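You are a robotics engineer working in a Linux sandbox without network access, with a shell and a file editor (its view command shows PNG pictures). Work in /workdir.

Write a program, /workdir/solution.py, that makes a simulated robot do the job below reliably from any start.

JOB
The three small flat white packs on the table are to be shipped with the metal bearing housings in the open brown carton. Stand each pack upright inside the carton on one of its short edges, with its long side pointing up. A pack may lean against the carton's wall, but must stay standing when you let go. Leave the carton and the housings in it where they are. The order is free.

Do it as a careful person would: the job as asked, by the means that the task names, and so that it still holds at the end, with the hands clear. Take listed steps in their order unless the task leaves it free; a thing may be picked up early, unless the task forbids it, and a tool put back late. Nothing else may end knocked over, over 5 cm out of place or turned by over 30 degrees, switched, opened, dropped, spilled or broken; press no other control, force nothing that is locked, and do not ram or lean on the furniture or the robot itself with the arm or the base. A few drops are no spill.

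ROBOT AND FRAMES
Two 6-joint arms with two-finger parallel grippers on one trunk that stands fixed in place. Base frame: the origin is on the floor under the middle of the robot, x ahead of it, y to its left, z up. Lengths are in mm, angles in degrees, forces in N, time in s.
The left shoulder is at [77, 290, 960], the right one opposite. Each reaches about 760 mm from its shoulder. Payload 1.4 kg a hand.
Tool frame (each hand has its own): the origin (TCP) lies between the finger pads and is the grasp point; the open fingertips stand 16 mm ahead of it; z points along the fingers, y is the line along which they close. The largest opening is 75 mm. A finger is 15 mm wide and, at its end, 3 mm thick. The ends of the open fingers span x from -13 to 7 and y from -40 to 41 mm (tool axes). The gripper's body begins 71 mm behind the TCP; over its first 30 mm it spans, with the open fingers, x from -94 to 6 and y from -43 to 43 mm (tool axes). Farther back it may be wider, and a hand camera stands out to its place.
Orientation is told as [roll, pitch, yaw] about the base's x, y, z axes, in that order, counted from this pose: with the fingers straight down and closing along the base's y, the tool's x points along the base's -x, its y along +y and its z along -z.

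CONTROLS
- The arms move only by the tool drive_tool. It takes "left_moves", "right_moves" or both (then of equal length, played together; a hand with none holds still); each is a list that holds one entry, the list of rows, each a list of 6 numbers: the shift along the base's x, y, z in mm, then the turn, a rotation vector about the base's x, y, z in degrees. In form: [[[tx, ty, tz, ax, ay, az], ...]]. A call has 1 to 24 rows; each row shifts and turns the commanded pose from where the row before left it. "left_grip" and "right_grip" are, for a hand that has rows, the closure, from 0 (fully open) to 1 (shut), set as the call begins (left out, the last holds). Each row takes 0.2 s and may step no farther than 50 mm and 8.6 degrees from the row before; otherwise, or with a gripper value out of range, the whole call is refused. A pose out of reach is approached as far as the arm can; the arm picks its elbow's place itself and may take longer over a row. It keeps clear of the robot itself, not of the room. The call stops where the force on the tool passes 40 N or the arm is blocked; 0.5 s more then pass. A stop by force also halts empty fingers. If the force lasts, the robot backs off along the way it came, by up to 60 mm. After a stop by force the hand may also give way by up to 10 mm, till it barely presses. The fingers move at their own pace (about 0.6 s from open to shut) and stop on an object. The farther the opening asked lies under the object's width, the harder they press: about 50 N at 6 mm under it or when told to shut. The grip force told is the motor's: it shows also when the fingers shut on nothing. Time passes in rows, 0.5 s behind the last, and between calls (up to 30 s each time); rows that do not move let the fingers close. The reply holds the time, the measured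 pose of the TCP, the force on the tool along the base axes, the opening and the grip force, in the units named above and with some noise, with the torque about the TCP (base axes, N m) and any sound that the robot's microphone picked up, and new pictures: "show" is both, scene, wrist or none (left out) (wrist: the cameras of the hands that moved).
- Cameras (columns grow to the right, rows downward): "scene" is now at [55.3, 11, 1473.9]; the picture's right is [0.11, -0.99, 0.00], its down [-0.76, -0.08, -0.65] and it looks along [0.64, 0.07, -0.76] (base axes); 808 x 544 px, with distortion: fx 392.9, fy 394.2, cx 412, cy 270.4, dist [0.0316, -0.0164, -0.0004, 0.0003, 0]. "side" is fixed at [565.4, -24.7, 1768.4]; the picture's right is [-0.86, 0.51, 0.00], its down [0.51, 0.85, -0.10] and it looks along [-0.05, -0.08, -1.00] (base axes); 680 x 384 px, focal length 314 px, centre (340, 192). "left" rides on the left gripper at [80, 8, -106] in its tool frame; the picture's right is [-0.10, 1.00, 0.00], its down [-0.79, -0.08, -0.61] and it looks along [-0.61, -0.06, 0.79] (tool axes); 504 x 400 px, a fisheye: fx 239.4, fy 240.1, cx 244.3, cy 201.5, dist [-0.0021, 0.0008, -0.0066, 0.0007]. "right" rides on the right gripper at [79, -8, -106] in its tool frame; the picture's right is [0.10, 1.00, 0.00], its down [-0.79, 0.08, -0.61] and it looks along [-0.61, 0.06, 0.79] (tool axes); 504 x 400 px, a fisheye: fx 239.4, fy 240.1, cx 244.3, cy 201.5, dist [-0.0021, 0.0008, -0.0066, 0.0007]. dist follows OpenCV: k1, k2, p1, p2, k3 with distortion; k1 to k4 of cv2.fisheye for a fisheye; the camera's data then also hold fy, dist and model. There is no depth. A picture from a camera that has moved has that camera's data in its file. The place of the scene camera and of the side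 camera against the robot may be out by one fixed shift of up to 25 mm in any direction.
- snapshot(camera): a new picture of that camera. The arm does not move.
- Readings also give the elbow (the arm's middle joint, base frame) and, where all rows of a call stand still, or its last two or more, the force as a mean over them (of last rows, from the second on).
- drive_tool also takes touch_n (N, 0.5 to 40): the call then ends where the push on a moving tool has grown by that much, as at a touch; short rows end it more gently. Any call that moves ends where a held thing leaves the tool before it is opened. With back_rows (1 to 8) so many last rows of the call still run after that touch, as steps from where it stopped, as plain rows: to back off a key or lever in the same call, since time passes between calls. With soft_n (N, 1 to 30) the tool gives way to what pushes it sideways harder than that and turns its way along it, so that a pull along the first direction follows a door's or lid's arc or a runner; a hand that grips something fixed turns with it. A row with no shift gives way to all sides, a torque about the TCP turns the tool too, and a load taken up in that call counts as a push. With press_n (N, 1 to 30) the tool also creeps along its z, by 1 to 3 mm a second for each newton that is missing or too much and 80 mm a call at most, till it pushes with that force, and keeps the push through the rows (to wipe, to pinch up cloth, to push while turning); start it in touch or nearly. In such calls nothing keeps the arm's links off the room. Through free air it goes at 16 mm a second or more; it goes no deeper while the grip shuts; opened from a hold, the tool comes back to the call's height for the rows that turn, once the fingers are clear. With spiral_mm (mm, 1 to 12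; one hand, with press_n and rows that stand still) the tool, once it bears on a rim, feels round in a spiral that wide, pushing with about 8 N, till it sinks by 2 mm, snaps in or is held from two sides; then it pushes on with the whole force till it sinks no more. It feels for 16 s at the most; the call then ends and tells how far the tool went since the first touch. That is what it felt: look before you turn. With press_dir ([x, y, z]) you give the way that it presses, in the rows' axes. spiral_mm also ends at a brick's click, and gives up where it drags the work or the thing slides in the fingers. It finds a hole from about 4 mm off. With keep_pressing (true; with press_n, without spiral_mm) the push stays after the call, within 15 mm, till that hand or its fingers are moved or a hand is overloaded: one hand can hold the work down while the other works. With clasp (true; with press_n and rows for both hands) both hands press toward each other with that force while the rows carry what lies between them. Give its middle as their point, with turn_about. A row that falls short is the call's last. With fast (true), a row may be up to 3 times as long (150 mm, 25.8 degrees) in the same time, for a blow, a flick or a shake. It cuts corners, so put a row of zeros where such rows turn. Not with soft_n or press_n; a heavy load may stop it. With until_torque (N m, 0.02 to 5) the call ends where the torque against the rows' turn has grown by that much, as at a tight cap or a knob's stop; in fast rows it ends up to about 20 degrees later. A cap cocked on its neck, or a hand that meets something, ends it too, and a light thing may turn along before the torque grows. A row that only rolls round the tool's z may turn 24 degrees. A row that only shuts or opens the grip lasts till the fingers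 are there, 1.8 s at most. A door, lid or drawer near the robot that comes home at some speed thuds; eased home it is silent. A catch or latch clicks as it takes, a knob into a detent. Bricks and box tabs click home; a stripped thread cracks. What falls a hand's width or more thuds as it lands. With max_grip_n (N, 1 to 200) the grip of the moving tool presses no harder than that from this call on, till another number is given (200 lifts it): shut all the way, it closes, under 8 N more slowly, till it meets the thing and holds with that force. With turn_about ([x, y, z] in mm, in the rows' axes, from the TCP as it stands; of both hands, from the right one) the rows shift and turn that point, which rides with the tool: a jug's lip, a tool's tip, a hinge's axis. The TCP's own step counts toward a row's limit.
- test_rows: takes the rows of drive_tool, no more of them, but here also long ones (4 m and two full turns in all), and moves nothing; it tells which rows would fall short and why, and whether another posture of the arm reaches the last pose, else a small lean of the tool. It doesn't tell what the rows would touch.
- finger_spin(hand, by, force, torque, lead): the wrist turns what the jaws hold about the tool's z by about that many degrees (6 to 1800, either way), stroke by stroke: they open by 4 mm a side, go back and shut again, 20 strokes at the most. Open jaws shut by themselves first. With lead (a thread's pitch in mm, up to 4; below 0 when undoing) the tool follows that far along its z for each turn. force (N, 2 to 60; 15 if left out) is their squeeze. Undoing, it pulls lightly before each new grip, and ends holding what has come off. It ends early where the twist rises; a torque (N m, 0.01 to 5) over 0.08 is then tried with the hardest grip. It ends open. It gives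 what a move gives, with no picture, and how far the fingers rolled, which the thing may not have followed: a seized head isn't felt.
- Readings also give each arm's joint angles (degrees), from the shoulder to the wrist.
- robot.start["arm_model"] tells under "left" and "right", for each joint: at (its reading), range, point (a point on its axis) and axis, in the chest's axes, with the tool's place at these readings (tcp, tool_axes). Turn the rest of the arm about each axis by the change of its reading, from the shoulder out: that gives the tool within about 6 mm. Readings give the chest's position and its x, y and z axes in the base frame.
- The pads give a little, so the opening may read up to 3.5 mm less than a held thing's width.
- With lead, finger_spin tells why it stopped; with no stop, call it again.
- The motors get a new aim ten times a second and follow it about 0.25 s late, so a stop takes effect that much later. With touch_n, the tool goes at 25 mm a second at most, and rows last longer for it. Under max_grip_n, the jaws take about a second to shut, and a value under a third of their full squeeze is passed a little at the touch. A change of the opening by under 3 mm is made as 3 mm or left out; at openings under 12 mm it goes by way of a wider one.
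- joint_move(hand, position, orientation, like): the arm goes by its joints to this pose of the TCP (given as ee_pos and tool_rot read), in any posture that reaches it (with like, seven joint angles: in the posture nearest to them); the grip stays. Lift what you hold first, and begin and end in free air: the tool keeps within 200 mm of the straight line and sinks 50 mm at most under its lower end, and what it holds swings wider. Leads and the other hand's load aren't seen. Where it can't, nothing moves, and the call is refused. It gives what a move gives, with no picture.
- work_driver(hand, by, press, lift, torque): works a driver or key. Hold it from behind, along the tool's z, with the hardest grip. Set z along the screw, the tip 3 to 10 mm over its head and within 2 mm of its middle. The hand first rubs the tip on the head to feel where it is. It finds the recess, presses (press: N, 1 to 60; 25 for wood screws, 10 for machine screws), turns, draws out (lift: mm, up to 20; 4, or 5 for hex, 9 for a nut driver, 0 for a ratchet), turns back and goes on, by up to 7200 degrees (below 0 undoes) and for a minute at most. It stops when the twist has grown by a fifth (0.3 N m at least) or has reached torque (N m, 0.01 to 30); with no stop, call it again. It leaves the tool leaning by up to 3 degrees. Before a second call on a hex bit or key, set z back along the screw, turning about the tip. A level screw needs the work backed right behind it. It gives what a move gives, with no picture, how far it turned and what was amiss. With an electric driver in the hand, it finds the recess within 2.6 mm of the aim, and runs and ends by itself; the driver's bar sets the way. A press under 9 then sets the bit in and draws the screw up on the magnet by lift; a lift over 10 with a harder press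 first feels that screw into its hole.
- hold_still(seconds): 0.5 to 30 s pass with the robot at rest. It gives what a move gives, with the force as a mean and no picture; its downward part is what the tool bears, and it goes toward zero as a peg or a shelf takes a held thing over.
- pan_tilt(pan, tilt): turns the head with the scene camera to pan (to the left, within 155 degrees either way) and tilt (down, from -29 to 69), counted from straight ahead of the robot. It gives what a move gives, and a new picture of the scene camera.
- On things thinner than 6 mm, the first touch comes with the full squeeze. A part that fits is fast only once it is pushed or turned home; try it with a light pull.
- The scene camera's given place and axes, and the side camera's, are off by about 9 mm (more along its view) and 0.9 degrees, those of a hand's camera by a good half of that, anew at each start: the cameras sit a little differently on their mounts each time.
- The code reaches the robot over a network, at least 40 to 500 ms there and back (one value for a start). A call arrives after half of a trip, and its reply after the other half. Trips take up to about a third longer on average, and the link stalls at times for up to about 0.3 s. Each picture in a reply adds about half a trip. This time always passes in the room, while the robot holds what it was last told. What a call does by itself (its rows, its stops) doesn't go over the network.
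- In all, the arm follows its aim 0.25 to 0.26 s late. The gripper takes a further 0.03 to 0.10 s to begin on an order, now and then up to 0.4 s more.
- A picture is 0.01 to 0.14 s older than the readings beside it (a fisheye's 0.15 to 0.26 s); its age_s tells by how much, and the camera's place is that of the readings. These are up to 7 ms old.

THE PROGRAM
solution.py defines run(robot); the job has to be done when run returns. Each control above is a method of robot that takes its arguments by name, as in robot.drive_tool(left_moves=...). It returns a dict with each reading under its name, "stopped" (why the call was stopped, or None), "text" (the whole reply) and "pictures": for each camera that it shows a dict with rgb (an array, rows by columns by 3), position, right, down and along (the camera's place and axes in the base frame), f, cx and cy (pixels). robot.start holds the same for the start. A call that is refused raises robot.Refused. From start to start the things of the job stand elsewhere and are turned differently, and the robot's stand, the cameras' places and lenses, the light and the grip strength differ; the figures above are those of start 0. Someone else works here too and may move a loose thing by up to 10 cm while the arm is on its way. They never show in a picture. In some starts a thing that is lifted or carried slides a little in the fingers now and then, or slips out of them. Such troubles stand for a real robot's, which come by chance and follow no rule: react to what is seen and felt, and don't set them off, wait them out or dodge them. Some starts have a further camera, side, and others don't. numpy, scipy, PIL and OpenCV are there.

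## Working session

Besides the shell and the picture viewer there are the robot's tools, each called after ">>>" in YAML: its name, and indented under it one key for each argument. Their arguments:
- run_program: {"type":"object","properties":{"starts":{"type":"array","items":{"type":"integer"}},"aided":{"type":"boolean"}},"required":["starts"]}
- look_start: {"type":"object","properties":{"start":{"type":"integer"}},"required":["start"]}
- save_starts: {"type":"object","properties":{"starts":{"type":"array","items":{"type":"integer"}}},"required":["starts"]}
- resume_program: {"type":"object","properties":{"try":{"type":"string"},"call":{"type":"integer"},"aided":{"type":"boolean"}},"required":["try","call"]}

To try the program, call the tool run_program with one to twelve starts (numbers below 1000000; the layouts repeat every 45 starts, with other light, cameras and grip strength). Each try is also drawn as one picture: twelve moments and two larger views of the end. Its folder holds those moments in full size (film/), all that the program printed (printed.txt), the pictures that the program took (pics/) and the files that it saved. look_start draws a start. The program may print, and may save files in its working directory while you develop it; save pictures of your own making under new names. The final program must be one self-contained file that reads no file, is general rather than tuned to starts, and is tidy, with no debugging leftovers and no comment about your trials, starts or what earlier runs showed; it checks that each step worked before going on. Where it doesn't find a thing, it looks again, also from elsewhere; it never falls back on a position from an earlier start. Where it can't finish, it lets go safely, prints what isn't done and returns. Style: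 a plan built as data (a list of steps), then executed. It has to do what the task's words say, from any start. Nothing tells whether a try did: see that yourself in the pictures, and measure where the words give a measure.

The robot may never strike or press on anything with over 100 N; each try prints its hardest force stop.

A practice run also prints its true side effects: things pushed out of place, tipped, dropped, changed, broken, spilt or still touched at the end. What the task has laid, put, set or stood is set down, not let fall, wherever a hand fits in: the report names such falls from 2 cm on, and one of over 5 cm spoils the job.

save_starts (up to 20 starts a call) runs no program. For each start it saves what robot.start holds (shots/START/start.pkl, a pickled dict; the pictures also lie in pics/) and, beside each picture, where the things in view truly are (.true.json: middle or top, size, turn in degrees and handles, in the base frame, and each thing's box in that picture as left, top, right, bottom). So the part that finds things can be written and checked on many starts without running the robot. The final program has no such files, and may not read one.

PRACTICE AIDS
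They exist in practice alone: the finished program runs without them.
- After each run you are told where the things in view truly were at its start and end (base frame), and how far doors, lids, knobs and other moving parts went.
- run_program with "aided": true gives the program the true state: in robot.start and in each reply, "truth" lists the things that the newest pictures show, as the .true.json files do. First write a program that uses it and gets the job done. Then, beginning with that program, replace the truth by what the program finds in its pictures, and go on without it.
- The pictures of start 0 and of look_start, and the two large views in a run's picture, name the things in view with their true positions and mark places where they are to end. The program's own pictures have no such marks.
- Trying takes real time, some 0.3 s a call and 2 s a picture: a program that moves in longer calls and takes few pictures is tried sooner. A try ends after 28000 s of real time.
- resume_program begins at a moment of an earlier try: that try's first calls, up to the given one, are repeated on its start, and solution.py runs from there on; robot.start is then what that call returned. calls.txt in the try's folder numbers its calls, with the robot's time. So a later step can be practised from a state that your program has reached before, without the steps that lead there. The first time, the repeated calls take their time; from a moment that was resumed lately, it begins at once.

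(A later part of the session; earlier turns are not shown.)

>>> run_program:
  starts: [399,357,358,359,360,361,362,363,364,365,366,367]

```text
start 399: the program ran to its end; ended at 2106 s after 855 calls; force stops 1, the hardest at 81 N; side effects: none; picture: runs/071_start399/film.png
truly, at the start (base frame, mm): blister pack middle [499.0, -97.0, 758.0], turned -127.0 degrees; housing carton top [510.0, 140.0, 753.0], turned 83.0 degrees; blister pack middle [674.0, 203.0, 758.0], turned 34.0 degrees; blister pack middle [561.0, 326.0, 758.0], turned -87.0 degrees; bearing in the bearing housing middle [488.0, 207.0, 776.0], slid to 0.0 (shut 0.0, open 7.0); bearing housing middle [488.0, 207.0, 763.0], turned 82.0 degrees; bearing in the bearing housing middle [482.0, 140.0, 776.0], slid to 0.0 (shut 0.0, open 7.0); open carton middle [510.0, 140.0, 806.0], turned 83.0 degrees; bearing housing middle [482.0, 140.0, 763.0], turned 83.0 degrees; bearing in the bearing housing middle [475.0, 80.0, 776.0], slid to 0.0 (shut 0.0, open 7.0); roll of hazard tape middle [405.0, 424.0, 774.0], turned -90.0 degrees; bearing in the bearing housing middle [546.0, 199.0, 776.0], slid to 0.0 (shut 0.0, open 7.0); bearing housing middle [475.0, 80.0, 763.0], turned 83.0 degrees; bearing in the bearing housing middle [537.0, 139.0, 776.0], slid to 0.0 (shut 0.0, open 7.0); bearing housing middle [546.0, 199.0, 763.0], turned 84.0 degrees; bearing housing middle [537.0, 139.0, 763.0], turned 83.0 degrees
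truly, at the end (base frame, mm): blister pack middle [531.0, 238.0, 788.0], turned -21.0 degrees; housing carton top [513.0, 143.0, 753.0], turned 84.0 degrees; blister pack middle [466.0, 195.0, 788.0], turned -21.0 degrees; blister pack middle [452.0, 108.0, 788.0], turned -21.0 degrees; roll of hazard tape middle [405.0, 424.0, 774.0], turned -90.0 degrees; bearing in the bearing housing middle [496.0, 208.0, 776.0], slid to 0.0 (shut 0.0, open 7.0); bearing housing middle [496.0, 208.0, 763.0], turned 84.0 degrees; bearing in the bearing housing middle [548.0, 202.0, 776.0], slid to 0.0 (shut 0.0, open 7.0); bearing in the bearing housing middle [485.0, 141.0, 776.0], slid to 0.0 (shut 0.0, open 7.0); bearing housing middle [548.0, 202.0, 763.0], turned 85.0 degrees; open carton middle [513.0, 143.0, 806.0], turned 84.0 degrees; bearing housing middle [485.0, 141.0, 763.0], turned 85.0 degrees
truly, parts that move: bearing in the bearing housing slides from 0 (shut) to 7 (open) mm: 0 at the start, 0 to 0 on the way, 0 at the end; servo press left start button slides from 0 (shut) to 5 (open) mm: -0 at the start, -0 to -0 on the way, -0 at the end
 that was lost over the carton
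survey the table
look for hidden packs
draw the fallen pack into the open
pick up the fallen pack
trouble: the pack slipped out of the fingers
look for a pack that was lost over the carton
survey the table
look for hidden packs
pick up the fallen pack
confirm that the next place is free
lay the pack down for the left hand
grip the pack with the left hand
turn the pack upright
trouble: the pack slipped out of the fingers
look for a pack that was lost over the carton
survey the table
look for hidden packs
confirm that the next place is free
grip the pack with the left hand
turn the pack upright
stand the pack in the carton
check that the pack stands
confirm that the next place is free
grip the pack with the right hand
turn the pack upright
trouble: the pack slipped out of the fingers
look for a pack that was lost over the carton
survey the table
look for hidden packs
pick up the fallen pack
trouble: the pack slipped out of the fingers
look for a pack that was lost over the carton
survey the table
look for hidden packs
confirm that the next place is free
draw the pack nearer
trouble: the left hand does not see the pack where it was
look for a pack that was lost over the carton
survey the table
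look for hidden packs
confirm that the next place is free
draw the pack nearer
trouble: the left hand was stopped: stopped in row 18 (left hand): the force on the tool passed its limit at 81 N (the readings are from after the stop); the commanded pose is now the measured one
look for a pack that was lost over the carton
survey the table
look for hidden packs
confirm that the next place is free
draw the pack nearer
grip the pack with the left hand
trouble: the pack slipped out of the fingers
look for a pack that was lost over the carton
survey the table
look for hidden packs
confirm that the next place is free
grip the pack with the left hand
turn the pack upright
trouble: the pack does not hang in the fingers as it should
look for a pack that was lost over the carton
survey the table
look for hidden packs
confirm that the next place is free
lay the pack down for the left hand
grip the pack with the left hand
turn the pack upright
stand the pack in the carton
check that the pack stands
confirm that the next place is free
draw the pack nearer
grip the pack with the left hand
turn the pack upright
stand the pack in the carton
check that the pack stands
check that the pack stands
check that the pack stands
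park the left arm
park the right arm

start 357: the program ran to its end; ended at 376 s after 203 calls; force stops 0; side effects: none; picture: runs/071_start357/film.png
truly, at the start (base frame, mm): blister pack middle [477.0, -184.0, 758.0], turned -178.0 degrees; housing carton top [528.0, 13.0, 753.0], turned 114.0 degrees; blister pack middle [581.0, 326.0, 758.0], turned -151.0 degrees; blister pack middle [462.0, 273.0, 758.0], turned -133.0 degrees; bearing in the bearing housing middle [474.0, 58.0, 776.0], slid to 0.0 (shut 0.0, open 7.0); bearing housing middle [474.0, 58.0, 763.0], turned 113.0 degrees; roll of hazard tape middle [405.0, 405.0, 774.0], turned -90.0 degrees; bearing in the bearing housing middle [528.0, 82.0, 776.0], slid to 0.0 (shut 0.0, open 7.0); bearing housing middle [528.0, 82.0, 763.0], turned 116.0 degrees; open carton middle [528.0, 13.0, 806.0], turned 114.0 degrees; bearing in the bearing housing middle [505.0, -2.0, 776.0], slid to 0.0 (shut 0.0, open 7.0); bearing housing middle [505.0, -2.0, 763.0], turned 115.0 degrees; bearing in the bearing housing middle [552.0, 27.0, 776.0], slid to 0.0 (shut 0.0, open 7.0); bearing housing middle [552.0, 27.0, 763.0], turned 114.0 degrees; bearing in the bearing housing middle [529.0, -56.0, 776.0], slid to 0.0 (shut 0.0, open 7.0); bearing housing middle [529.0, -56.0, 763.0], turned 114.0 degrees
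truly, at the end (base frame, mm): blister pack middle [494.0, -46.0, 788.0], turned -176.0 degrees; housing carton top [528.0, 13.0, 753.0], turned 114.0 degrees; blister pack middle [456.0, 41.0, 788.0], turned -176.0 degrees; blister pack middle [498.0, 105.0, 788.0], turned -176.0 degrees; roll of hazard tape middle [405.0, 405.0, 774.0], turned -90.0 degrees
truly, parts that move: bearing in the bearing housing slides from 0 (shut) to 7 (open) mm: 0 at the start, 0 to 0 on the way, 0 at the end
look for a pack that was lost over the carton
survey the table
orient the left arm
orient the right arm
survey the table
look for hidden packs
confirm that the next place is free
grip the pack with the left hand
turn the pack upright
stand the pack in the carton
check that the pack stands
confirm that the next place is free
grip the pack with the right hand
turn the pack upright
stand the pack in the carton
check that the pack stands
confirm that the next place is free
grip the pack with the left hand
turn the pack upright
stand the pack in the carton
check that the pack stands
check that the pack stands
check that the pack stands
park the left arm
park the right arm

start 358: the program ran to its end; ended at 338 s after 203 calls; force stops 0; side effects: none; picture: runs/071_start358/film.png
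truly, at the start (base frame, mm): blister pack middle [602.0, -161.0, 758.0], turned -24.0 degrees; housing carton top [456.0, 78.0, 753.0], turned -8.0 degrees; blister pack middle [630.0, 285.0, 758.0], turned -6.0 degrees; blister pack middle [448.0, 241.0, 758.0], turned -154.0 degrees; bearing in the bearing housing middle [397.0, 114.0, 776.0], slid to 0.0 (shut 0.0, open 7.0); bearing housing middle [397.0, 114.0, 763.0], turned -8.0 degrees; bearing in the bearing housing middle [385.0, 62.0, 776.0], slid to 0.0 (shut 0.0, open 7.0); bearing in the bearing housing middle [456.0, 106.0, 776.0], slid to 0.0 (shut 0.0, open 7.0); open carton middle [456.0, 78.0, 806.0], turned -8.0 degrees; bearing housing middle [385.0, 62.0, 763.0], turned -10.0 degrees; bearing housing middle [456.0, 106.0, 763.0], turned -7.0 degrees; bearing in the bearing housing middle [455.0, 51.0, 776.0], slid to 0.0 (shut 0.0, open 7.0); bearing housing middle [455.0, 51.0, 763.0], turned -8.0 degrees; bearing in the bearing housing middle [523.0, 100.0, 776.0], slid to 0.0 (shut 0.0, open 7.0); bearing housing middle [523.0, 100.0, 763.0], turned -9.0 degrees; bearing in the bearing housing middle [515.0, 42.0, 776.0], slid to 0.0 (shut 0.0, open 7.0)
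truly, at the end (base frame, mm): blister pack middle [409.0, 28.0, 788.0], turned -72.0 degrees; housing carton top [456.0, 78.0, 753.0], turned -8.0 degrees; blister pack middle [412.0, 142.0, 788.0], turned -72.0 degrees; blister pack middle [489.0, 132.0, 788.0], turned 108.0 degrees; roll of hazard tape middle [466.0, 425.0, 774.0], turned -90.0 degrees; bearing in the bearing housing middle [397.0, 114.0, 776.0], slid to 0.0 (shut 0.0, open 7.0); bearing housing middle [397.0, 114.0, 763.0], turned -8.0 degrees
truly, parts that move: bearing in the bearing housing slides from 0 (shut) to 7 (open) mm: 0 at the start, 0 to 0 on the way, 0 at the end; servo press left start button slides from 0 (shut) to 5 (open) mm: -0 at the start, -0 to -0 on the way, -0 at the end
look for a pack that was lost over the carton
survey the table
orient the left arm
orient the right arm
survey the table
look for hidden packs
confirm that the next place is free
grip the pack with the right hand
turn the pack upright
stand the pack in the carton
check that the pack stands
confirm that the next place is free
grip the pack with the left hand
turn the pack upright
stand the pack in the carton
check that the pack stands
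confirm that the next place is free
trouble: a pack stands too near the place that was meant for the next one
look for a pack that was lost over the carton
survey the table
look for hidden packs
confirm that the next place is free
draw the pack nearer
grip the pack with the left hand
turn the pack upright
stand the pack in the carton
check that the pack stands
check that the pack stands
check that the pack stands
park the left arm
park the right arm

start 359: the program ran to its end; ended at 486 s after 229 calls; force stops 0; side effects: none; picture: runs/071_start359/film.png
truly, at the start (base frame, mm): blister pack middle [382.0, -135.0, 758.0], turned 109.0 degrees; housing carton top [404.0, 133.0, 753.0], turned -97.0 degrees; blister pack middle [671.0, 176.0, 758.0], turned -104.0 degrees; blister pack middle [602.0, 302.0, 758.0], turned -64.0 degrees; bearing in the bearing housing middle [388.0, 204.0, 776.0], slid to 0.0 (shut 0.0, open 7.0); bearing housing middle [388.0, 204.0, 763.0], turned -99.0 degrees; open carton middle [404.0, 133.0, 806.0], turned -97.0 degrees; bearing in the bearing housing middle [377.0, 134.0, 776.0], slid to 0.0 (shut 0.0, open 7.0); bearing in the bearing housing middle [439.0, 192.0, 776.0], slid to 0.0 (shut 0.0, open 7.0); bearing housing middle [377.0, 134.0, 763.0], turned -97.0 degrees; bearing housing middle [439.0, 192.0, 763.0], turned -97.0 degrees; bearing in the bearing housing middle [432.0, 133.0, 776.0], slid to 0.0 (shut 0.0, open 7.0); bearing housing middle [432.0, 133.0, 763.0], turned -97.0 degrees; bearing in the bearing housing middle [368.0, 74.0, 776.0], slid to 0.0 (shut 0.0, open 7.0); bearing housing middle [368.0, 74.0, 763.0], turned -96.0 degrees; bearing in the bearing housing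 middle [427.0, 66.0, 776.0], slid to 0.0 (shut 0.0, open 7.0)
truly, at the end (base frame, mm): blister pack middle [343.0, 86.0, 788.0], turned 36.0 degrees; housing carton top [404.0, 133.0, 753.0], turned -97.0 degrees; blister pack middle [349.0, 157.0, 788.0], turned -144.0 degrees; blister pack middle [436.0, 225.0, 788.0], turned 36.0 degrees; roll of hazard tape middle [405.0, 417.0, 774.0], turned -90.0 degrees; bearing in the bearing housing middle [388.0, 204.0, 776.0], slid to 0.0 (shut 0.0, open 7.0); bearing housing middle [388.0, 204.0, 763.0], turned -99.0 degrees; bearing in the bearing housing middle [439.0, 191.0, 776.0], slid to 0.0 (shut 0.0, open 7.0); bearing housing middle [439.0, 191.0, 763.0], turned -97.0 degrees; bearing in the bearing housing middle [377.0, 134.0, 776.0], slid to 0.0 (shut 0.0, open 7.0); open carton middle [404.0, 133.0, 806.0], turned -97.0 degrees; bearing housing middle [377.0, 134.0, 763.0], turned -97.0 degrees; bearing in the bearing housing middle [432.0, 133.0, 776.0], slid to 0.0 (shut 0.0, open 7.0); bearing housing middle [432.0, 133.0, 763.0], turned -97.0 degrees; bearing in the bearing housing middle [371.0, 74.0, 776.0], slid to 0.0 (shut 0.0, open 7.0)
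truly, parts that move: bearing in the bearing housing slides from 0 (shut) to 7 (open) mm: 0 at the start, 0 to 0 on the way, 0 at the end
look for a pack that was lost over the carton
survey the table
orient the left arm
orient the right arm
survey the table
look for hidden packs
confirm that the next place is free
grip the pack with the left hand
turn the pack upright
trouble: the pack slipped out of the fingers
look for a pack that was lost over the carton
survey the table
look for hidden packs
confirm that the next place is free
grip the pack with the left hand
turn the pack upright
stand the pack in the carton
check that the pack stands
confirm that the next place is free
grip the pack with the right hand
turn the pack upright
stand the pack in the carton
check that the pack stands
confirm that the next place is free
draw the pack nearer
grip the pack with the left hand
turn the pack upright
stand the pack in the carton
check that the pack stands
check that the pack stands
check that the pack stands
park the left arm
park the right arm

start 360: the program ran to its end; ended at 541 s after 323 calls; force stops 0; side effects: none; picture: runs/071_start360/film.png
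truly, at the start (base frame, mm): blister pack middle [652.0, -214.0, 758.0], turned 4.0 degrees; housing carton top [642.0, -32.0, 753.0], turned -19.0 degrees; blister pack middle [695.0, 150.0, 758.0], turned -123.0 degrees; blister pack middle [659.0, 248.0, 758.0], turned -69.0 degrees; roll of hazard tape middle [541.0, 325.0, 774.0], turned -90.0 degrees; bearing in the bearing housing middle [591.0, 15.0, 776.0], slid to 0.0 (shut 0.0, open 7.0); bearing in the bearing housing middle [569.0, -33.0, 776.0], slid to 0.0 (shut 0.0, open 7.0); bearing housing middle [591.0, 15.0, 763.0], turned -19.0 degrees; bearing housing middle [569.0, -33.0, 763.0], turned -21.0 degrees
truly, at the end (base frame, mm): blister pack middle [629.0, -85.0, 795.0], turned -20.0 degrees; housing carton top [643.0, -32.0, 753.0], turned -19.0 degrees; blister pack middle [562.0, 34.0, 788.0], turned 167.0 degrees; blister pack middle [540.0, -22.0, 808.0], turned -21.0 degrees; roll of hazard tape middle [541.0, 325.0, 774.0], turned -90.0 degrees
truly, parts that move: bearing in the bearing housing slides from 0 (shut) to 7 (open) mm: 0 at the start, 0 to 0 on the way, 0 at the end
look for a pack that was lost over the carton
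survey the table
orient the left arm
orient the right arm
survey the table
look for hidden packs
confirm that the next place is free
grip the pack with the right hand
turn the pack upright
stand the pack in the carton
check that the pack stands
confirm that the next place is free
draw the pack nearer
grip the pack with the right hand
turn the pack upright
stand the pack in the carton
check that the pack stands
confirm that the next place is free
trouble: a pack stands too near the place that was meant for the next one
look for a pack that was lost over the carton
survey the table
look for hidden packs
confirm that the next place is free
grip the pack with the left hand
trouble: the left hand has no way to grip the pack
look for a pack that was lost over the carton
survey the table
look for hidden packs
confirm that the next place is free
draw the pack nearer
grip the pack with the left hand
turn the pack upright
trouble: the pack slipped out of the fingers
look for a pack that was lost over the carton
survey the table
look for hidden packs
confirm that the next place is free
grip the pack with the left hand
turn the pack upright
stand the pack in the carton
trouble: the left hand cannot get the pack down to the carton's floor
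look for a pack that was lost over the carton
survey the table
look for hidden packs
confirm that the next place is free
turn the pack upright
stand the pack in the carton
check that the pack stands
check that the pack stands
check that the pack stands
park the left arm
park the right arm

start 361: the program ran to its end; ended at 644 s after 234 calls; force stops 0; side effects: none; picture: runs/071_start361/film.png
truly, at the start (base frame, mm): blister pack middle [596.0, -176.0, 758.0], turned -68.0 degrees; housing carton top [520.0, -7.0, 753.0], turned 22.0 degrees; blister pack middle [643.0, 200.0, 758.0], turned -90.0 degrees; blister pack middle [549.0, 280.0, 758.0], turned 169.0 degrees; bearing in the bearing housing middle [451.0, -5.0, 776.0], slid to 0.0 (shut 0.0, open 7.0); bearing housing middle [451.0, -5.0, 763.0], turned 22.0 degrees; bearing in the bearing housing middle [506.0, 17.0, 776.0], slid to 0.0 (shut 0.0, open 7.0); bearing housing middle [506.0, 17.0, 763.0], turned 22.0 degrees; open carton middle [520.0, -7.0, 806.0], turned 22.0 degrees; bearing in the bearing housing middle [466.0, -56.0, 776.0], slid to 0.0 (shut 0.0, open 7.0); roll of hazard tape middle [448.0, 375.0, 774.0], turned -90.0 degrees; bearing housing middle [466.0, -56.0, 763.0], turned 20.0 degrees; bearing in the bearing housing middle [568.0, 45.0, 776.0], slid to 0.0 (shut 0.0, open 7.0); bearing in the bearing housing middle [533.0, -31.0, 776.0], slid to 0.0 (shut 0.0, open 7.0); bearing housing middle [568.0, 45.0, 763.0], turned 21.0 degrees; bearing housing middle [533.0, -31.0, 763.0], turned 22.0 degrees
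truly, at the end (base frame, mm): blister pack middle [596.0, -176.0, 758.0], turned -68.0 degrees; housing carton top [520.0, -7.0, 753.0], turned 22.0 degrees; blister pack middle [423.0, -23.0, 788.0], turned -45.0 degrees; blister pack middle [513.0, 51.0, 788.0], turned 135.0 degrees; roll of hazard tape middle [448.0, 375.0, 774.0], turned -90.0 degrees
truly, parts that move: bearing in the bearing housing slides from 0 (shut) to 7 (open) mm: 0 at the start, 0 to 0 on the way, 0 at the end; servo press left start button slides from 0 (shut) to 5 (open) mm: -0 at the start, -0 to -0 on the way, -0 at the end
he table
look for hidden packs
confirm that the next place is free
draw the pack nearer
trouble: the pack has been moved
look for a pack that was lost over the carton
survey the table
look for hidden packs
confirm that the next place is free
draw the pack nearer
trouble: the pack has been moved
look for a pack that was lost over the carton
survey the table
look for hidden packs
confirm that the next place is free
draw the pack nearer
trouble: the pack has been moved
look for a pack that was lost over the carton
survey the table
look for hidden packs
confirm that the next place is free
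draw the pack nearer
trouble: the pack has been moved
look for a pack that was lost over the carton
survey the table
look for hidden packs
confirm that the next place is free
draw the pack nearer
trouble: the pack has been moved
look for a pack that was lost over the carton
survey the table
look for hidden packs
confirm that the next place is free
draw the pack nearer
trouble: the pack has been moved
look for a pack that was lost over the carton
survey the table
look for hidden packs
confirm that the next place is free
draw the pack nearer
trouble: the pack has been moved
look for a pack that was lost over the carton
survey the table
look for hidden packs
confirm that the next place is free
draw the pack nearer
trouble: the pack has been moved
look for a pack that was lost over the carton
survey the table
look for hidden packs
confirm that the next place is free
draw the pack nearer
trouble: the pack has been moved
look for a pack that was lost over the carton
survey the table
look for hidden packs
confirm that the next place is free
draw the pack nearer
trouble: the pack has been moved
look for a pack that was lost over the carton
survey the table
look for hidden packs
confirm that the next place is free
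draw the pack nearer
trouble: the pack has been moved
look for a pack that was lost over the carton
survey the table
look for hidden packs
confirm that the next place is free
draw the pack nearer
trouble: the pack has been moved
look for a pack that was lost over the carton
survey the table
look for hidden packs
confirm that the next place is free
draw the pack nearer
trouble: the pack has been moved
look for a pack that was lost over the carton
survey the table
look for hidden packs
confirm that the next place is free
draw the pack nearer
trouble: the pack has been moved
park the left arm
park the right arm
not done: 1 of the 3 packs not seen standing upright in the carton

start 362: the program ran to its end; ended at 361 s after 212 calls; force stops 0; side effects: none; picture: runs/071_start362/film.png
truly, at the start (base frame, mm): blister pack middle [508.0, -241.0, 758.0], turned 80.0 degrees; housing carton top [484.0, -72.0, 753.0], turned 162.0 degrees; blister pack middle [597.0, 124.0, 758.0], turned 39.0 degrees; blister pack middle [452.0, 163.0, 758.0], turned -130.0 degrees; bearing in the bearing housing middle [433.0, -26.0, 776.0], slid to 0.0 (shut 0.0, open 7.0); bearing housing middle [433.0, -26.0, 763.0], turned 163.0 degrees; bearing in the bearing housing middle [414.0, -81.0, 776.0], slid to 0.0 (shut 0.0, open 7.0); bearing housing middle [414.0, -81.0, 763.0], turned 161.0 degrees; open carton middle [484.0, -72.0, 806.0], turned 162.0 degrees; bearing in the bearing housing middle [490.0, -45.0, 776.0], slid to 0.0 (shut 0.0, open 7.0); bearing housing middle [490.0, -45.0, 763.0], turned 162.0 degrees; bearing in the bearing housing middle [479.0, -99.0, 776.0], slid to 0.0 (shut 0.0, open 7.0); roll of hazard tape middle [448.0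, 325.0, 774.0], turned -90.0 degrees; bearing housing middle [479.0, -99.0, 763.0], turned 162.0 degrees; bearing in the bearing housing middle [557.0, -70.0, 776.0], slid to 0.0 (shut 0.0, open 7.0); bearing in the bearing housing middle [536.0, -118.0, 776.0], slid to 0.0 (shut 0.0, open 7.0)
truly, at the end (base frame, mm): blister pack middle [522.0, -143.0, 788.0], turned 82.0 degrees; housing carton top [484.0, -72.0, 753.0], turned 162.0 degrees; blister pack middle [463.0, -6.0, 788.0], turned 82.0 degrees; blister pack middle [451.0, -119.0, 788.0], turned -98.0 degrees; roll of hazard tape middle [448.0, 325.0, 774.0], turned -90.0 degrees
truly, parts that move: bearing in the bearing housing slides from 0 (shut) to 7 (open) mm: 0 at the start, 0 to 0 on the way, 0 at the end
look for a pack that was lost over the carton
survey the table
orient the left arm
orient the right arm
survey the table
look for hidden packs
confirm that the next place is free
grip the pack with the right hand
trouble: the right hand does not see the pack where it was
look for a pack that was lost over the carton
survey the table
look for hidden packs
confirm that the next place is free
grip the pack with the right hand
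turn the pack upright
stand the pack in the carton
check that the pack stands
confirm that the next place is free
trouble: a pack stands too near the place that was meant for the next one
look for a pack that was lost over the carton
survey the table
look for hidden packs
confirm that the next place is free
grip the pack with the right hand
turn the pack upright
stand the pack in the carton
check that the pack stands
confirm that the next place is free
draw the pack nearer
grip the pack with the left hand
turn the pack upright
stand the pack in the carton
check that the pack stands
check that the pack stands
check that the pack stands
park the left arm
park the right arm

start 363: the program ran to its end; ended at 421 s after 212 calls; force stops 0; side effects: none; picture: runs/071_start363/film.png
truly, at the start (base frame, mm): blister pack middle [337.0, -198.0, 758.0], turned -23.0 degrees; housing carton top [528.0, 6.0, 753.0], turned -16.0 degrees; blister pack middle [566.0, 240.0, 758.0], turned -100.0 degrees; blister pack middle [466.0, 299.0, 758.0], turned -62.0 degrees; bearing in the bearing housing middle [455.0, 1.0, 776.0], slid to 0.0 (shut 0.0, open 7.0); bearing housing middle [455.0, 1.0, 763.0], turned -18.0 degrees; bearing in the bearing housing middle [474.0, 49.0, 776.0], slid to 0.0 (shut 0.0, open 7.0); bearing in the bearing housing middle [523.0, -21.0, 776.0], slid to 0.0 (shut 0.0, open 7.0); open carton middle [528.0, 6.0, 806.0], turned -16.0 degrees; bearing housing middle [474.0, 49.0, 763.0], turned -16.0 degrees; bearing housing middle [523.0, -21.0, 763.0], turned -16.0 degrees; roll of hazard tape middle [355.0, 431.0, 774.0], turned -90.0 degrees; bearing in the bearing housing middle [532.0, 33.0, 776.0], slid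 to 0.0 (shut 0.0, open 7.0); bearing housing middle [532.0, 33.0, 763.0], turned -15.0 degrees; bearing in the bearing housing middle [581.0, -38.0, 776.0], slid to 0.0 (shut 0.0, open 7.0); bearing housing middle [581.0, -38.0, 763.0], turned -14.0 degrees
truly, at the end (base frame, mm): blister pack middle [474.0, -35.0, 788.0], turned -30.0 degrees; housing carton top [529.0, 9.0, 753.0], turned -17.0 degrees; blister pack middle [442.0, 55.0, 788.0], turned 150.0 degrees; blister pack middle [552.0, 59.0, 788.0], turned -30.0 degrees; roll of hazard tape middle [355.0, 431.0, 774.0], turned -90.0 degrees
truly, parts that move: bearing in the bearing housing slides from 0 (shut) to 7 (open) mm: 0 at the start, 0 to 0 on the way, 0 at the end
look for a pack that was lost over the carton
survey the table
orient the left arm
orient the right arm
survey the table
look for hidden packs
confirm that the next place is free
grip the pack with the left hand
turn the pack upright
stand the pack in the carton
check that the pack stands
confirm that the next place is free
draw the pack nearer
grip the pack with the right hand
turn the pack upright
stand the pack in the carton
check that the pack stands
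confirm that the next place is free
trouble: a pack stands too near the place that was meant for the next one
look for a pack that was lost over the carton
survey the table
look for hidden packs
confirm that the next place is free
draw the pack nearer
grip the pack with the left hand
turn the pack upright
stand the pack in the carton
check that the pack stands
check that the pack stands
check that the pack stands
park the left arm
park the right arm

start 364: the program ran to its end; ended at 366 s after 209 calls; force stops 0; side effects: none; picture: runs/071_start364/film.png
truly, at the start (base frame, mm): blister pack middle [393.0, -197.0, 758.0], turned -58.0 degrees; housing carton top [356.0, 41.0, 753.0], turned -101.0 degrees; blister pack middle [586.0, 157.0, 758.0], turned -131.0 degrees; blister pack middle [469.0, 251.0, 758.0], turned -157.0 degrees; roll of hazard tape middle [371.0, 375.0, 774.0], turned -90.0 degrees; bearing in the bearing housing middle [345.0, 113.0, 776.0], slid to 0.0 (shut 0.0, open 7.0); bearing housing middle [345.0, 113.0, 763.0], turned -103.0 degrees; bearing in the bearing housing middle [395.0, 98.0, 776.0], slid to 0.0 (shut 0.0, open 7.0); bearing housing middle [395.0, 98.0, 763.0], turned -101.0 degrees; open carton middle [356.0, 41.0, 806.0], turned -101.0 degrees; bearing in the bearing housing middle [329.0, 43.0, 776.0], slid to 0.0 (shut 0.0, open 7.0); bearing in the bearing housing middle [384.0, 39.0, 776.0], slid to 0.0 (shut 0.0, open 7.0); bearing housing middle [329.0, 43.0, 763.0], turned -101.0 degrees; bearing housing middle [384.0, 39.0, 763.0], turned -101.0 degrees; bearing in the bearing housing middle [316.0, -16.0, 776.0], slid to 0.0 (shut 0.0, open 7.0); bearing in the bearing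 housing middle [374.0, -28.0, 776.0], slid to 0.0 (shut 0.0, open 7.0)
truly, at the end (base frame, mm): blister pack middle [312.0, 103.0, 788.0], turned -55.0 degrees; housing carton top [356.0, 41.0, 753.0], turned -101.0 degrees; blister pack middle [395.0, 130.0, 788.0], turned 125.0 degrees; blister pack middle [297.0, 34.0, 788.0], turned 125.0 degrees; roll of hazard tape middle [371.0, 375.0, 774.0], turned -90.0 degrees; bearing in the bearing housing middle [345.0, 113.0, 776.0], slid to 0.0 (shut 0.0, open 7.0); bearing housing middle [345.0, 113.0, 763.0], turned -103.0 degrees; bearing in the bearing housing middle [395.0, 95.0, 776.0], slid to 0.0 (shut 0.0, open 7.0); bearing housing middle [395.0, 95.0, 763.0], turned -101.0 degrees
truly, parts that move: bearing in the bearing housing slides from 0 (shut) to 7 (open) mm: 0 at the start, 0 to 0 on the way, 0 at the end
look for a pack that was lost over the carton
survey the table
orient the left arm
orient the right arm
survey the table
look for hidden packs
confirm that the next place is free
grip the pack with the left hand
turn the pack upright
stand the pack in the carton
check that the pack stands
confirm that the next place is free
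draw the pack nearer
grip the pack with the left hand
turn the pack upright
stand the pack in the carton
check that the pack stands
confirm that the next place is free
draw the pack nearer
grip the pack with the left hand
turn the pack upright
stand the pack in the carton
check that the pack stands
check that the pack stands
check that the pack stands
park the left arm
park the right arm

start 365: the program ran to its end; ended at 416 s after 223 calls; force stops 0; side effects: none; picture: runs/071_start365/film.png
truly, at the start (base frame, mm): blister pack middle [505.0, -201.0, 758.0], turned -140.0 degrees; housing carton top [453.0, 16.0, 753.0], turned 119.0 degrees; blister pack middle [583.0, 312.0, 758.0], turned 73.0 degrees; blister pack middle [437.0, 231.0, 758.0], turned 89.0 degrees; bearing in the bearing housing middle [395.0, 57.0, 776.0], slid to 0.0 (shut 0.0, open 7.0); bearing housing middle [395.0, 57.0, 763.0], turned 118.0 degrees; bearing in the bearing housing middle [447.0, 85.0, 776.0], slid to 0.0 (shut 0.0, open 7.0); bearing housing middle [447.0, 85.0, 763.0], turned 120.0 degrees; open carton middle [453.0, 16.0, 806.0], turned 119.0 degrees; bearing in the bearing housing middle [431.0, 0.0, 776.0], slid to 0.0 (shut 0.0, open 7.0); bearing in the bearing housing middle [475.0, 31.0, 776.0], slid to 0.0 (shut 0.0, open 7.0); bearing housing middle [431.0, 0.0, 763.0], turned 119.0 degrees; bearing housing middle [475.0, 31.0, 763.0], turned 119.0 degrees; roll of hazard tape middle [444.0, 375.0, 774.0], turned -90.0 degrees; bearing in the bearing housing middle [460.0, -53.0, 776.0], slid to 0.0 (shut 0.0, open 7.0); bearing housing middle [460.0, -53.0, 763.0], turned 119.0 degrees
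truly, at the end (base frame, mm): blister pack middle [396.0, 94.0, 788.0], turned -149.0 degrees; housing carton top [453.0, 16.0, 753.0], turned 119.0 degrees; blister pack middle [422.0, -40.0, 788.0], turned 31.0 degrees; blister pack middle [516.0, 15.0, 788.0], turned -149.0 degrees; roll of hazard tape middle [444.0, 375.0, 774.0], turned -90.0 degrees
truly, parts that move: bearing in the bearing housing slides from 0 (shut) to 7 (open) mm: 0 at the start, 0 to 0 on the way, 0 at the end
look for a pack that was lost over the carton
survey the table
orient the left arm
orient the right arm
survey the table
look for hidden packs
confirm that the next place is free
grip the pack with the right hand
turn the pack upright
stand the pack in the carton
check that the pack stands
confirm that the next place is free
grip the pack with the left hand
trouble: the left hand does not see the pack where it was
look for a pack that was lost over the carton
survey the table
look for hidden packs
confirm that the next place is free
draw the pack nearer
grip the pack with the left hand
turn the pack upright
stand the pack in the carton
check that the pack stands
confirm that the next place is free
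trouble: a pack stands too near the place that was meant for the next one
look for a pack that was lost over the carton
survey the table
look for hidden packs
confirm that the next place is free
grip the pack with the left hand
turn the pack upright
stand the pack in the carton
check that the pack stands
check that the pack stands
check that the pack stands
park the left arm
park the right arm

start 366: the program ran to its end; ended at 403 s after 227 calls; force stops 0; side effects: none; picture: runs/071_start366/film.png
truly, at the start (base frame, mm): blister pack middle [473.0, -140.0, 758.0], turned 63.0 degrees; housing carton top [642.0, 24.0, 753.0], turned 92.0 degrees; blister pack middle [659.0, 265.0, 758.0], turned -154.0 degrees; blister pack middle [510.0, 219.0, 758.0], turned 3.0 degrees; roll of hazard tape middle [478.0, 375.0, 774.0], turned -90.0 degrees; bearing in the bearing housing middle [609.0, 87.0, 776.0], slid to 0.0 (shut 0.0, open 7.0); bearing housing middle [609.0, 87.0, 763.0], turned 91.0 degrees; bearing in the bearing housing middle [615.0, 19.0, 776.0], slid to 0.0 (shut 0.0, open 7.0); bearing housing middle [615.0, 19.0, 763.0], turned 92.0 degrees; open carton middle [642.0, 24.0, 806.0], turned 92.0 degrees; bearing in the bearing housing middle [668.0, 88.0, 776.0], slid to 0.0 (shut 0.0, open 7.0); bearing housing middle [668.0, 88.0, 763.0], turned 93.0 degrees; bearing in the bearing housing middle [617.0, -40.0, 776.0], slid to 0.0 (shut 0.0, open 7.0); bearing in the bearing housing middle [669.0, 28.0, 776.0], slid to 0.0 (shut 0.0, open 7.0); bearing housing middle [617.0, -40.0, 763.0], turned 92.0 degrees; bearing housing middle [669.0, 28.0, 763.0], turned 92.0 degrees
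truly, at the end (base frame, mm): blister pack middle [587.0, -30.0, 788.0], turned -11.0 degrees; housing carton top [642.0, 24.0, 753.0], turned 92.0 degrees; blister pack middle [580.0, 69.0, 788.0], turned 13.0 degrees; blister pack middle [650.0, 123.0, 788.0], turned -11.0 degrees; roll of hazard tape middle [478.0, 375.0, 774.0], turned -90.0 degrees
truly, parts that move: bearing in the bearing housing slides from 0 (shut) to 7 (open) mm: 0 at the start, 0 to 0 on the way, 0 at the end
look for a pack that was lost over the carton
survey the table
orient the left arm
orient the right arm
survey the table
look for hidden packs
confirm that the next place is free
grip the pack with the right hand
turn the pack upright
stand the pack in the carton
check that the pack stands
trouble: no pack is seen standing where it was put
look for a pack that was lost over the carton
survey the table
look for hidden packs
confirm that the next place is free
grip the pack with the left hand
turn the pack upright
stand the pack in the carton
check that the pack stands
confirm that the next place is free
grip the pack with the left hand
turn the pack upright
stand the pack in the carton
check that the pack stands
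check that the pack stands
check that the pack stands
park the left arm
park the right arm

start 367: the program ran to its end; ended at 368 s after 210 calls; force stops 0; side effects: none; picture: runs/071_start367/film.png
truly, at the start (base frame, mm): blister pack middle [600.0, -212.0, 758.0], turned -3.0 degrees; housing carton top [623.0, 28.0, 753.0], turned -23.0 degrees; blister pack middle [650.0, 217.0, 758.0], turned 38.0 degrees; blister pack middle [535.0, 241.0, 758.0], turned 37.0 degrees; roll of hazard tape middle [492.0, 375.0, 774.0], turned -90.0 degrees; bearing in the bearing housing middle [575.0, 77.0, 776.0], slid to 0.0 (shut 0.0, open 7.0); bearing in the bearing housing middle [550.0, 31.0, 776.0], slid to 0.0 (shut 0.0, open 7.0); bearing housing middle [575.0, 77.0, 763.0], turned -23.0 degrees; bearing housing middle [550.0, 31.0, 763.0], turned -25.0 degrees; bearing in the bearing housing middle [630.0, 55.0, 776.0], slid to 0.0 (shut 0.0, open 7.0); open carton middle [623.0, 28.0, 806.0], turned -23.0 degrees; bearing housing middle [630.0, 55.0, 763.0], turned -22.0 degrees; bearing in the bearing housing middle [615.0, 2.0, 776.0], slid to 0.0 (shut 0.0, open 7.0); bearing housing middle [615.0, 2.0, 763.0], turned -23.0 degrees; bearing in the bearing housing middle [694.0, 32.0, 776.0], slid to 0.0 (shut 0.0, open 7.0); bearing housing middle [694.0, 32.0, 763.0], turned -24.0 degrees
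truly, at the end (base frame, mm): blister pack middle [540.0, 92.0, 788.0], turned -59.0 degrees; housing carton top [623.0, 28.0, 753.0], turned -22.0 degrees; blister pack middle [629.0, 92.0, 788.0], turned -59.0 degrees; blister pack middle [580.0, -17.0, 788.0], turned -59.0 degrees; roll of hazard tape middle [492.0, 375.0, 774.0], turned -90.0 degrees
truly, parts that move: bearing in the bearing housing slides from 0 (shut) to 7 (open) mm: 0 at the start, 0 to 0 on the way, 0 at the end; servo press left start button slides from 0 (shut) to 5 (open) mm: -0 at the start, -0 to -0 on the way, -0 at the end
look for a pack that was lost over the carton
survey the table
orient the left arm
orient the right arm
survey the table
look for hidden packs
confirm that the next place is free
grip the pack with the right hand
turn the pack upright
stand the pack in the carton
check that the pack stands
confirm that the next place is free
grip the pack with the left hand
turn the pack upright
stand the pack in the carton
check that the pack stands
confirm that the next place is free
draw the pack nearer
grip the pack with the left hand
turn the pack upright
stand the pack in the carton
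check that the pack stands
check that the pack stands
check that the pack stands
park the left arm
park the right arm
```

```bash
cd /workdir; md5sum solution.py final_v16.py; ls runs | tail -13 | tr '\n' ' '; echo; head -50 runs/071_start361/printed.txt | grep -v "look for\|survey\|confirm" | uniq -c; ls runs/071_start361/pics | wc -l; ls runs/071_start361/pics | tail -24 | tr '\n' ' '; tail -22 runs/071_start361/calls.txt; cat ends.py
```

```text
2dd570ca933d04bf302668c11f817eb2  solution.py
2dd570ca933d04bf302668c11f817eb2  final_v16.py
070_start9 071_start357 071_start358 071_start359 071_start360 071_start361 071_start362 071_start363 071_start364 071_start365 071_start366 071_start367 071_start399 
      1 orient the left arm
      1 orient the right arm
      1 grip the pack with the left hand
      1 trouble: the left hand does not see the pack where it was
      1 grip the pack with the left hand
      1 turn the pack upright
      1 stand the pack in the carton
      1 check that the pack stands
      1 trouble: a pack stands too near the place that was meant for the next one
      1 draw the pack nearer
      1 grip the pack with the left hand
      1 turn the pack upright
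      1 stand the pack in the carton
      1 check that the pack stands
      1 draw the pack nearer
      1 trouble: the pack has been moved
      1 draw the pack nearer
      1 trouble: the pack has been moved
      1 draw the pack nearer
      1 trouble: the pack has been moved
      1 draw the pack nearer
      1 trouble: the pack has been moved
156
237_scene.json 237_scene.png 239_right.json 239_right.png 241_scene.json 241_scene.png 243_right.json 243_right.png 245_scene.json 245_scene.png 247_right.json 247_right.png 249_scene.json 249_scene.png 251_right.json 251_right.png 253_scene.json 253_scene.png 255_right.json 255_right.png 258_scene.json 258_scene.png 260_right.json 260_right.png 213 552.0 s drive_tool
214 552.2 s snapshot
215 566.0 s drive_tool
216 566.2 s snapshot
217 570.2 s drive_tool
218 570.4 s snapshot
219 583.8 s drive_tool
220 584.0 s snapshot
221 588.1 s drive_tool
222 588.3 s snapshot
223 601.6 s drive_tool
224 601.8 s snapshot
225 605.9 s drive_tool
226 606.1 s snapshot
227 620.2 s drive_tool
228 620.4 s snapshot
229 624.5 s drive_tool
230 625.6 s drive_tool
231 625.8 s snapshot
232 640.0 s drive_tool
233 640.2 s snapshot
234 644.3 s drive_tool
import sys,glob,cv2,numpy as np
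def frame(start,c,yaw,*packs):
    a=np.radians(yaw); R=np.array([[np.cos(a),np.sin(a)],[-np.sin(a),np.cos(a)]])
    out=[]
    for x,y,t in packs:
        u,v=R@(np.array([x,y])-c); side=69-abs(v)<109-abs(u)
        off=abs((t-yaw-(0 if side else 90)+90)%180-90)
        out.append(f"({u:4.0f},{v:4.0f}) wall gap {min(69-abs(v),109-abs(u)):2.0f} axis-vs-wall {off:2.0f}")
    print(start,' | '.join(out))
def sheet(run,starts,back=1):
    ims=[]
    for s in starts:
        fs=sorted((int(f.split('/')[-1].split('_')[0]),f) for f in glob.glob(f'runs/{run}_start{s}/pics/*.png') if f[-9:-4] in('_left','right'))
        im=cv2.imread(fs[-back][1])[:300,52:452]; im=(255*(im/255.)**0.55).astype('uint8')
        cv2.putText(im,str(s),(4,18),0,0.7,(0,255,255),2); ims.append(im)
    while len(ims)%4: ims.append(0*ims[0])
    cv2.imwrite('v/a.png',np.vstack([np.hstack(ims[k:k+4]) for k in range(0,len(ims),4)]))
```

View /workdir/runs/071_start360/film.png

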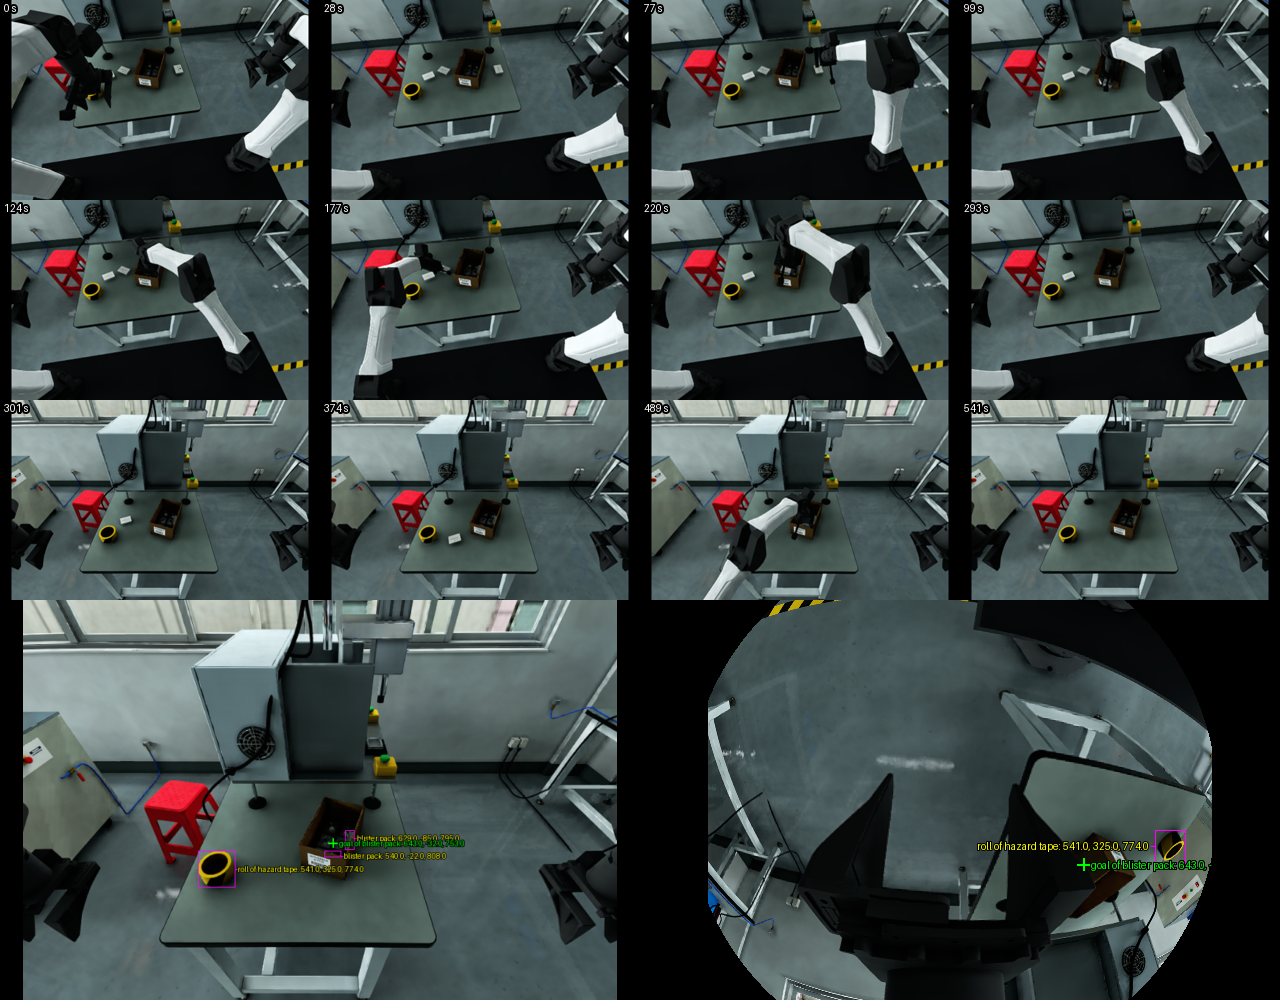

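```bash
cd /workdir && python - <<'E'
import cv2,glob,numpy as np
def last(run,n):
    fs=sorted((int(f.split('/')[-1].split('_')[0]),f) for f in glob.glob(f'runs/{run}/pics/*.png') if f[-9:-4] in('_left','right'))
    return [f for _,f in fs[-n:]]
ims=[]
for f in last('071_start360',4)+last('071_start361',2):
    im=cv2.imread(f); im=(255*(im/255.)**0.55).astype('uint8'); cv2.putText(im,f[9:],(4,18),0,0.5,(0,255,255),1); ims.append(im)
sc=cv2.imread('runs/071_start361/pics/258_scene.png'); sc=cv2.resize(sc[100:367,250:586],(504,400))
ims.append(sc); ims+= [0*sc]*2
cv2.imwrite('v/a.png',np.vstack([np.hstack(ims[k:k+3]) for k in range(0,9,3)]))
E
sed -n 60,106p lib/f_see.py; cat lib/c_find.py | sed -n 1,90p
```

```text
    if any(tip is None for tip in found):
        return False
    tips, pixels = map(np.array, zip(*found))
    return arm.belief.observe(lambda state: (view.pixels(carry(inv(arm.mount(state)), tips)) - pixels).ravel() / 0.8,
                              arm.errors[3:], 25)


def search_card(view, near, radius, flipped):
    """The pose within `radius` of `near` at which a pack's card fits the picture best, or else `near`."""
    def poses(x, y, yaw):
        return near @ shift(vector(x, y, 0)) @ turn(Z, yaw)

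    def score_of(*values):
        inner = carry(poses(*values), CORE * 1.15 + PACK / 2 * (-Z if flipped else Z))
        return (edge_contrast(view, poses(*values), card_edges(8.0, flipped), 4.0)
                + sample(view.white, view.project(inner)).mean(-1) / 255)

    grid = np.arange(-1, 1.01, 1 / 12) * min(radius, 48)
    card = poses(*search(score_of, grid, grid, range(-12, 13, 4))[0])
    return card if edge_contrast(view, card, card_edges(8.0, flipped), 4.0) > 0.45 else near


def see_pack(arm, view, radius):
    """Measures the pack that is being worked on; it may have moved by up to `radius`, and be partly hidden."""
    def fit(least):
        return measure(arm, view, "pack", lambda state: pack_pose(belief, state), view.card_layers,
                       card_edges(3.0, arm.flipped), [(pack_pose(belief), (7, 5, 3, 3))], least)

    belief = arm.belief
    pack = pack_pose(belief)
    belief.loosen("pack", [0.7, 0.7, 0.7])
    followed = radius < PACK[1] / 2
    if followed and fit(0.8):
        return True
    cards = [found for found in find_cards(view) if distance(found[0], pack) < radius]
    if cards:
        card, flipped = min(cards, key=lambda found: distance(found[0], pack))
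    else:
        card = search_card(view, pack, radius, followed and arm.flipped)
        flipped = not followed and is_flipped(view, card)
        card = search_card(view, pack, radius, True) if flipped else card
    arm.flipped = arm.flipped if followed else flipped
    yaw = heading(pack) + (heading(card) - heading(pack) + 90) % 180 - 90
    if distance(card, pack) > 5 or abs(yaw - heading(pack)) > 6:
        belief.start("pack", [*place(card)[:2], yaw], [20, 20, 10])
    return fit(0.45 if followed else 0.55) > 0


# ----------------------------------------------------------------------------- finding the things


def finger_points(opening, side):
    """Corners of one finger in the tool's frame."""
    corners = [(7, 0, 16), (7, 3, 16), (-8, 0, 16), (-8, 3, 16), (7, 0, -64), (7, 25, -47), (7, 25, -64),
               (-62, 0, -36), (-93, 0, -47), (-93, 25, -47), (-93, 25, -64), (-93, 0, -64)]
    return (np.array(corners, float) + opening / 2 * Y) * [1, side, 1]


def filled(points, steps=5):
    """The points with further ones between them, so that a lens bends their hull."""
    share = np.linspace(0, 1, steps)[:, None, None, None]
    return (points[:, None] * share + points[None] * (1 - share)).reshape(-1, 3)


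def box_corners(half):
    return np.array(list(itertools.product((-1, 1), repeat=3))) * half


def hide_gripper(view, tool, opening):
    for side in (1, -1):
        view.hide(carry(tool, filled(finger_points(opening, side))))
    view.hide(carry(tool, filled(box_corners([50, 55, 35]) + [-44, 0, -81])))


def carton_middle(carton):
    return carton @ shift(CARTON[2] / 2 * Z)


def carton_outline(view, carton, spacing):
    return box_outline(CARTON / 2, place(inv(carton_middle(carton)) @ view.pose), spacing)


def search_carton(view, near, radius, yaws, heights=(0,), step=7.0):
    """The pose within `radius` of `near` at which the carton's outline fits the picture best.

    Other heights than the table's allow for a camera whose own pose is in doubt."""
    grid = np.arange(-radius, radius + 1, step)
    moves = np.array([move for move in itertools.product(grid, grid, heights) if math.hypot(*move[:2]) <= radius])
    best = (-np.inf, None)
    for yaw in yaws:
        guess = on_table(*near[:2], yaw)
        points, _, outward = carton_outline(view, guess, 14.0)
        at = carry(carton_middle(guess), points)[None] + moves[:, None]
        across = step * outward @ guess[:3, :3].T
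        inside, outside = view.project(at - across), view.project(at + across)
        usable = sample(view.clear, inside, cv2.INTER_NEAREST) * sample(view.clear, outside, cv2.INTER_NEAREST)
        contrast = np.clip(sample(view.brown, inside) - sample(view.brown, outside), -20, 20)
        score = (contrast * usable).sum(1) / np.maximum(usable.sum(1), 0.6 * len(points))
        if score.max() > best[0]:
            best = (score.max(), shift(moves[score.argmax()]) @ guess)
    return best


def find_fingertip(view, behind, tool, opening, side):
    """A fingertip's place in the tool's frame and the pixel at which it shows, or None.

    `behind` is the same view with the fingers out of the way."""
    wedge = (np.array([(7, 0, 16), (7, 2.5, 16), (-8, 0, 16), (-30, 0, -6), (7, 10, -12)]) + opening / 2 * Y)
    wedge[:, 1] *= side
    at = view.project(carry(tool, wedge))
    size, search = 23, 24
    column, row = np.round(at[0]).astype(int) - [size // 2, size // 3]
    shape = np.zeros((8 * size, 8 * size), np.float32)
    cv2.fillConvexPoly(shape, cv2.convexHull(np.round((at - [column, row] + 0.5) * 8).astype(np.int32)), 1.0)
    shape = cv2.GaussianBlur(cv2.resize(shape, (size, size), interpolation=cv2.INTER_AREA), (0, 0), 1.0)
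    window = np.s_[row - search:row + search + size, column - search:column + search + size]
    before, after = (cv2.GaussianBlur(picture.rgb[window], (0, 0), 0.7) for picture in (behind, view))
    cover = np.clip(3.0 * abs(before - after).sum(2) / (np.maximum(before, after).sum(2) + 45), 0, 1)
    match = cv2.resize(cv2.matchTemplate(cover, shape, cv2.TM_CCOEFF_NORMED), None, fx=5, fy=5,
                       interpolation=cv2.INTER_CUBIC)
    _, quality, _, best = cv2.minMaxLoc(match)
    return (wedge[0], at[0] + (np.array(best) - 2) / 5 - search) if quality > 0.85 else None


def is_flipped(view, pack):
    """Whether a pack lies on its card: the brass parts in its blister then show within the card's outline."""
    pixels = view.project(carry(pack, vector(*np.mgrid[-28:29:2, -18:19:2].reshape(2, -1), PACK[2] / 2)))
    yellow = sample(view.yellow, pixels)
    return np.mean((yellow > np.percentile(yellow, 30) + 0.16) * sample(view.clear, pixels, cv2.INTER_NEAREST)) > 0.035


def find_cards(view):
    """The packs that lie flat in a picture, the likeliest first: the pose of each, and whether it is flipped."""
    found = []
    for level in range(235, 55, -12):
        bright = ((view.white > level) & (view.clear > 0)).astype(np.uint8)
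        for contour in cv2.findContours(bright, cv2.RETR_LIST, cv2.CHAIN_APPROX_NONE)[0]:
```

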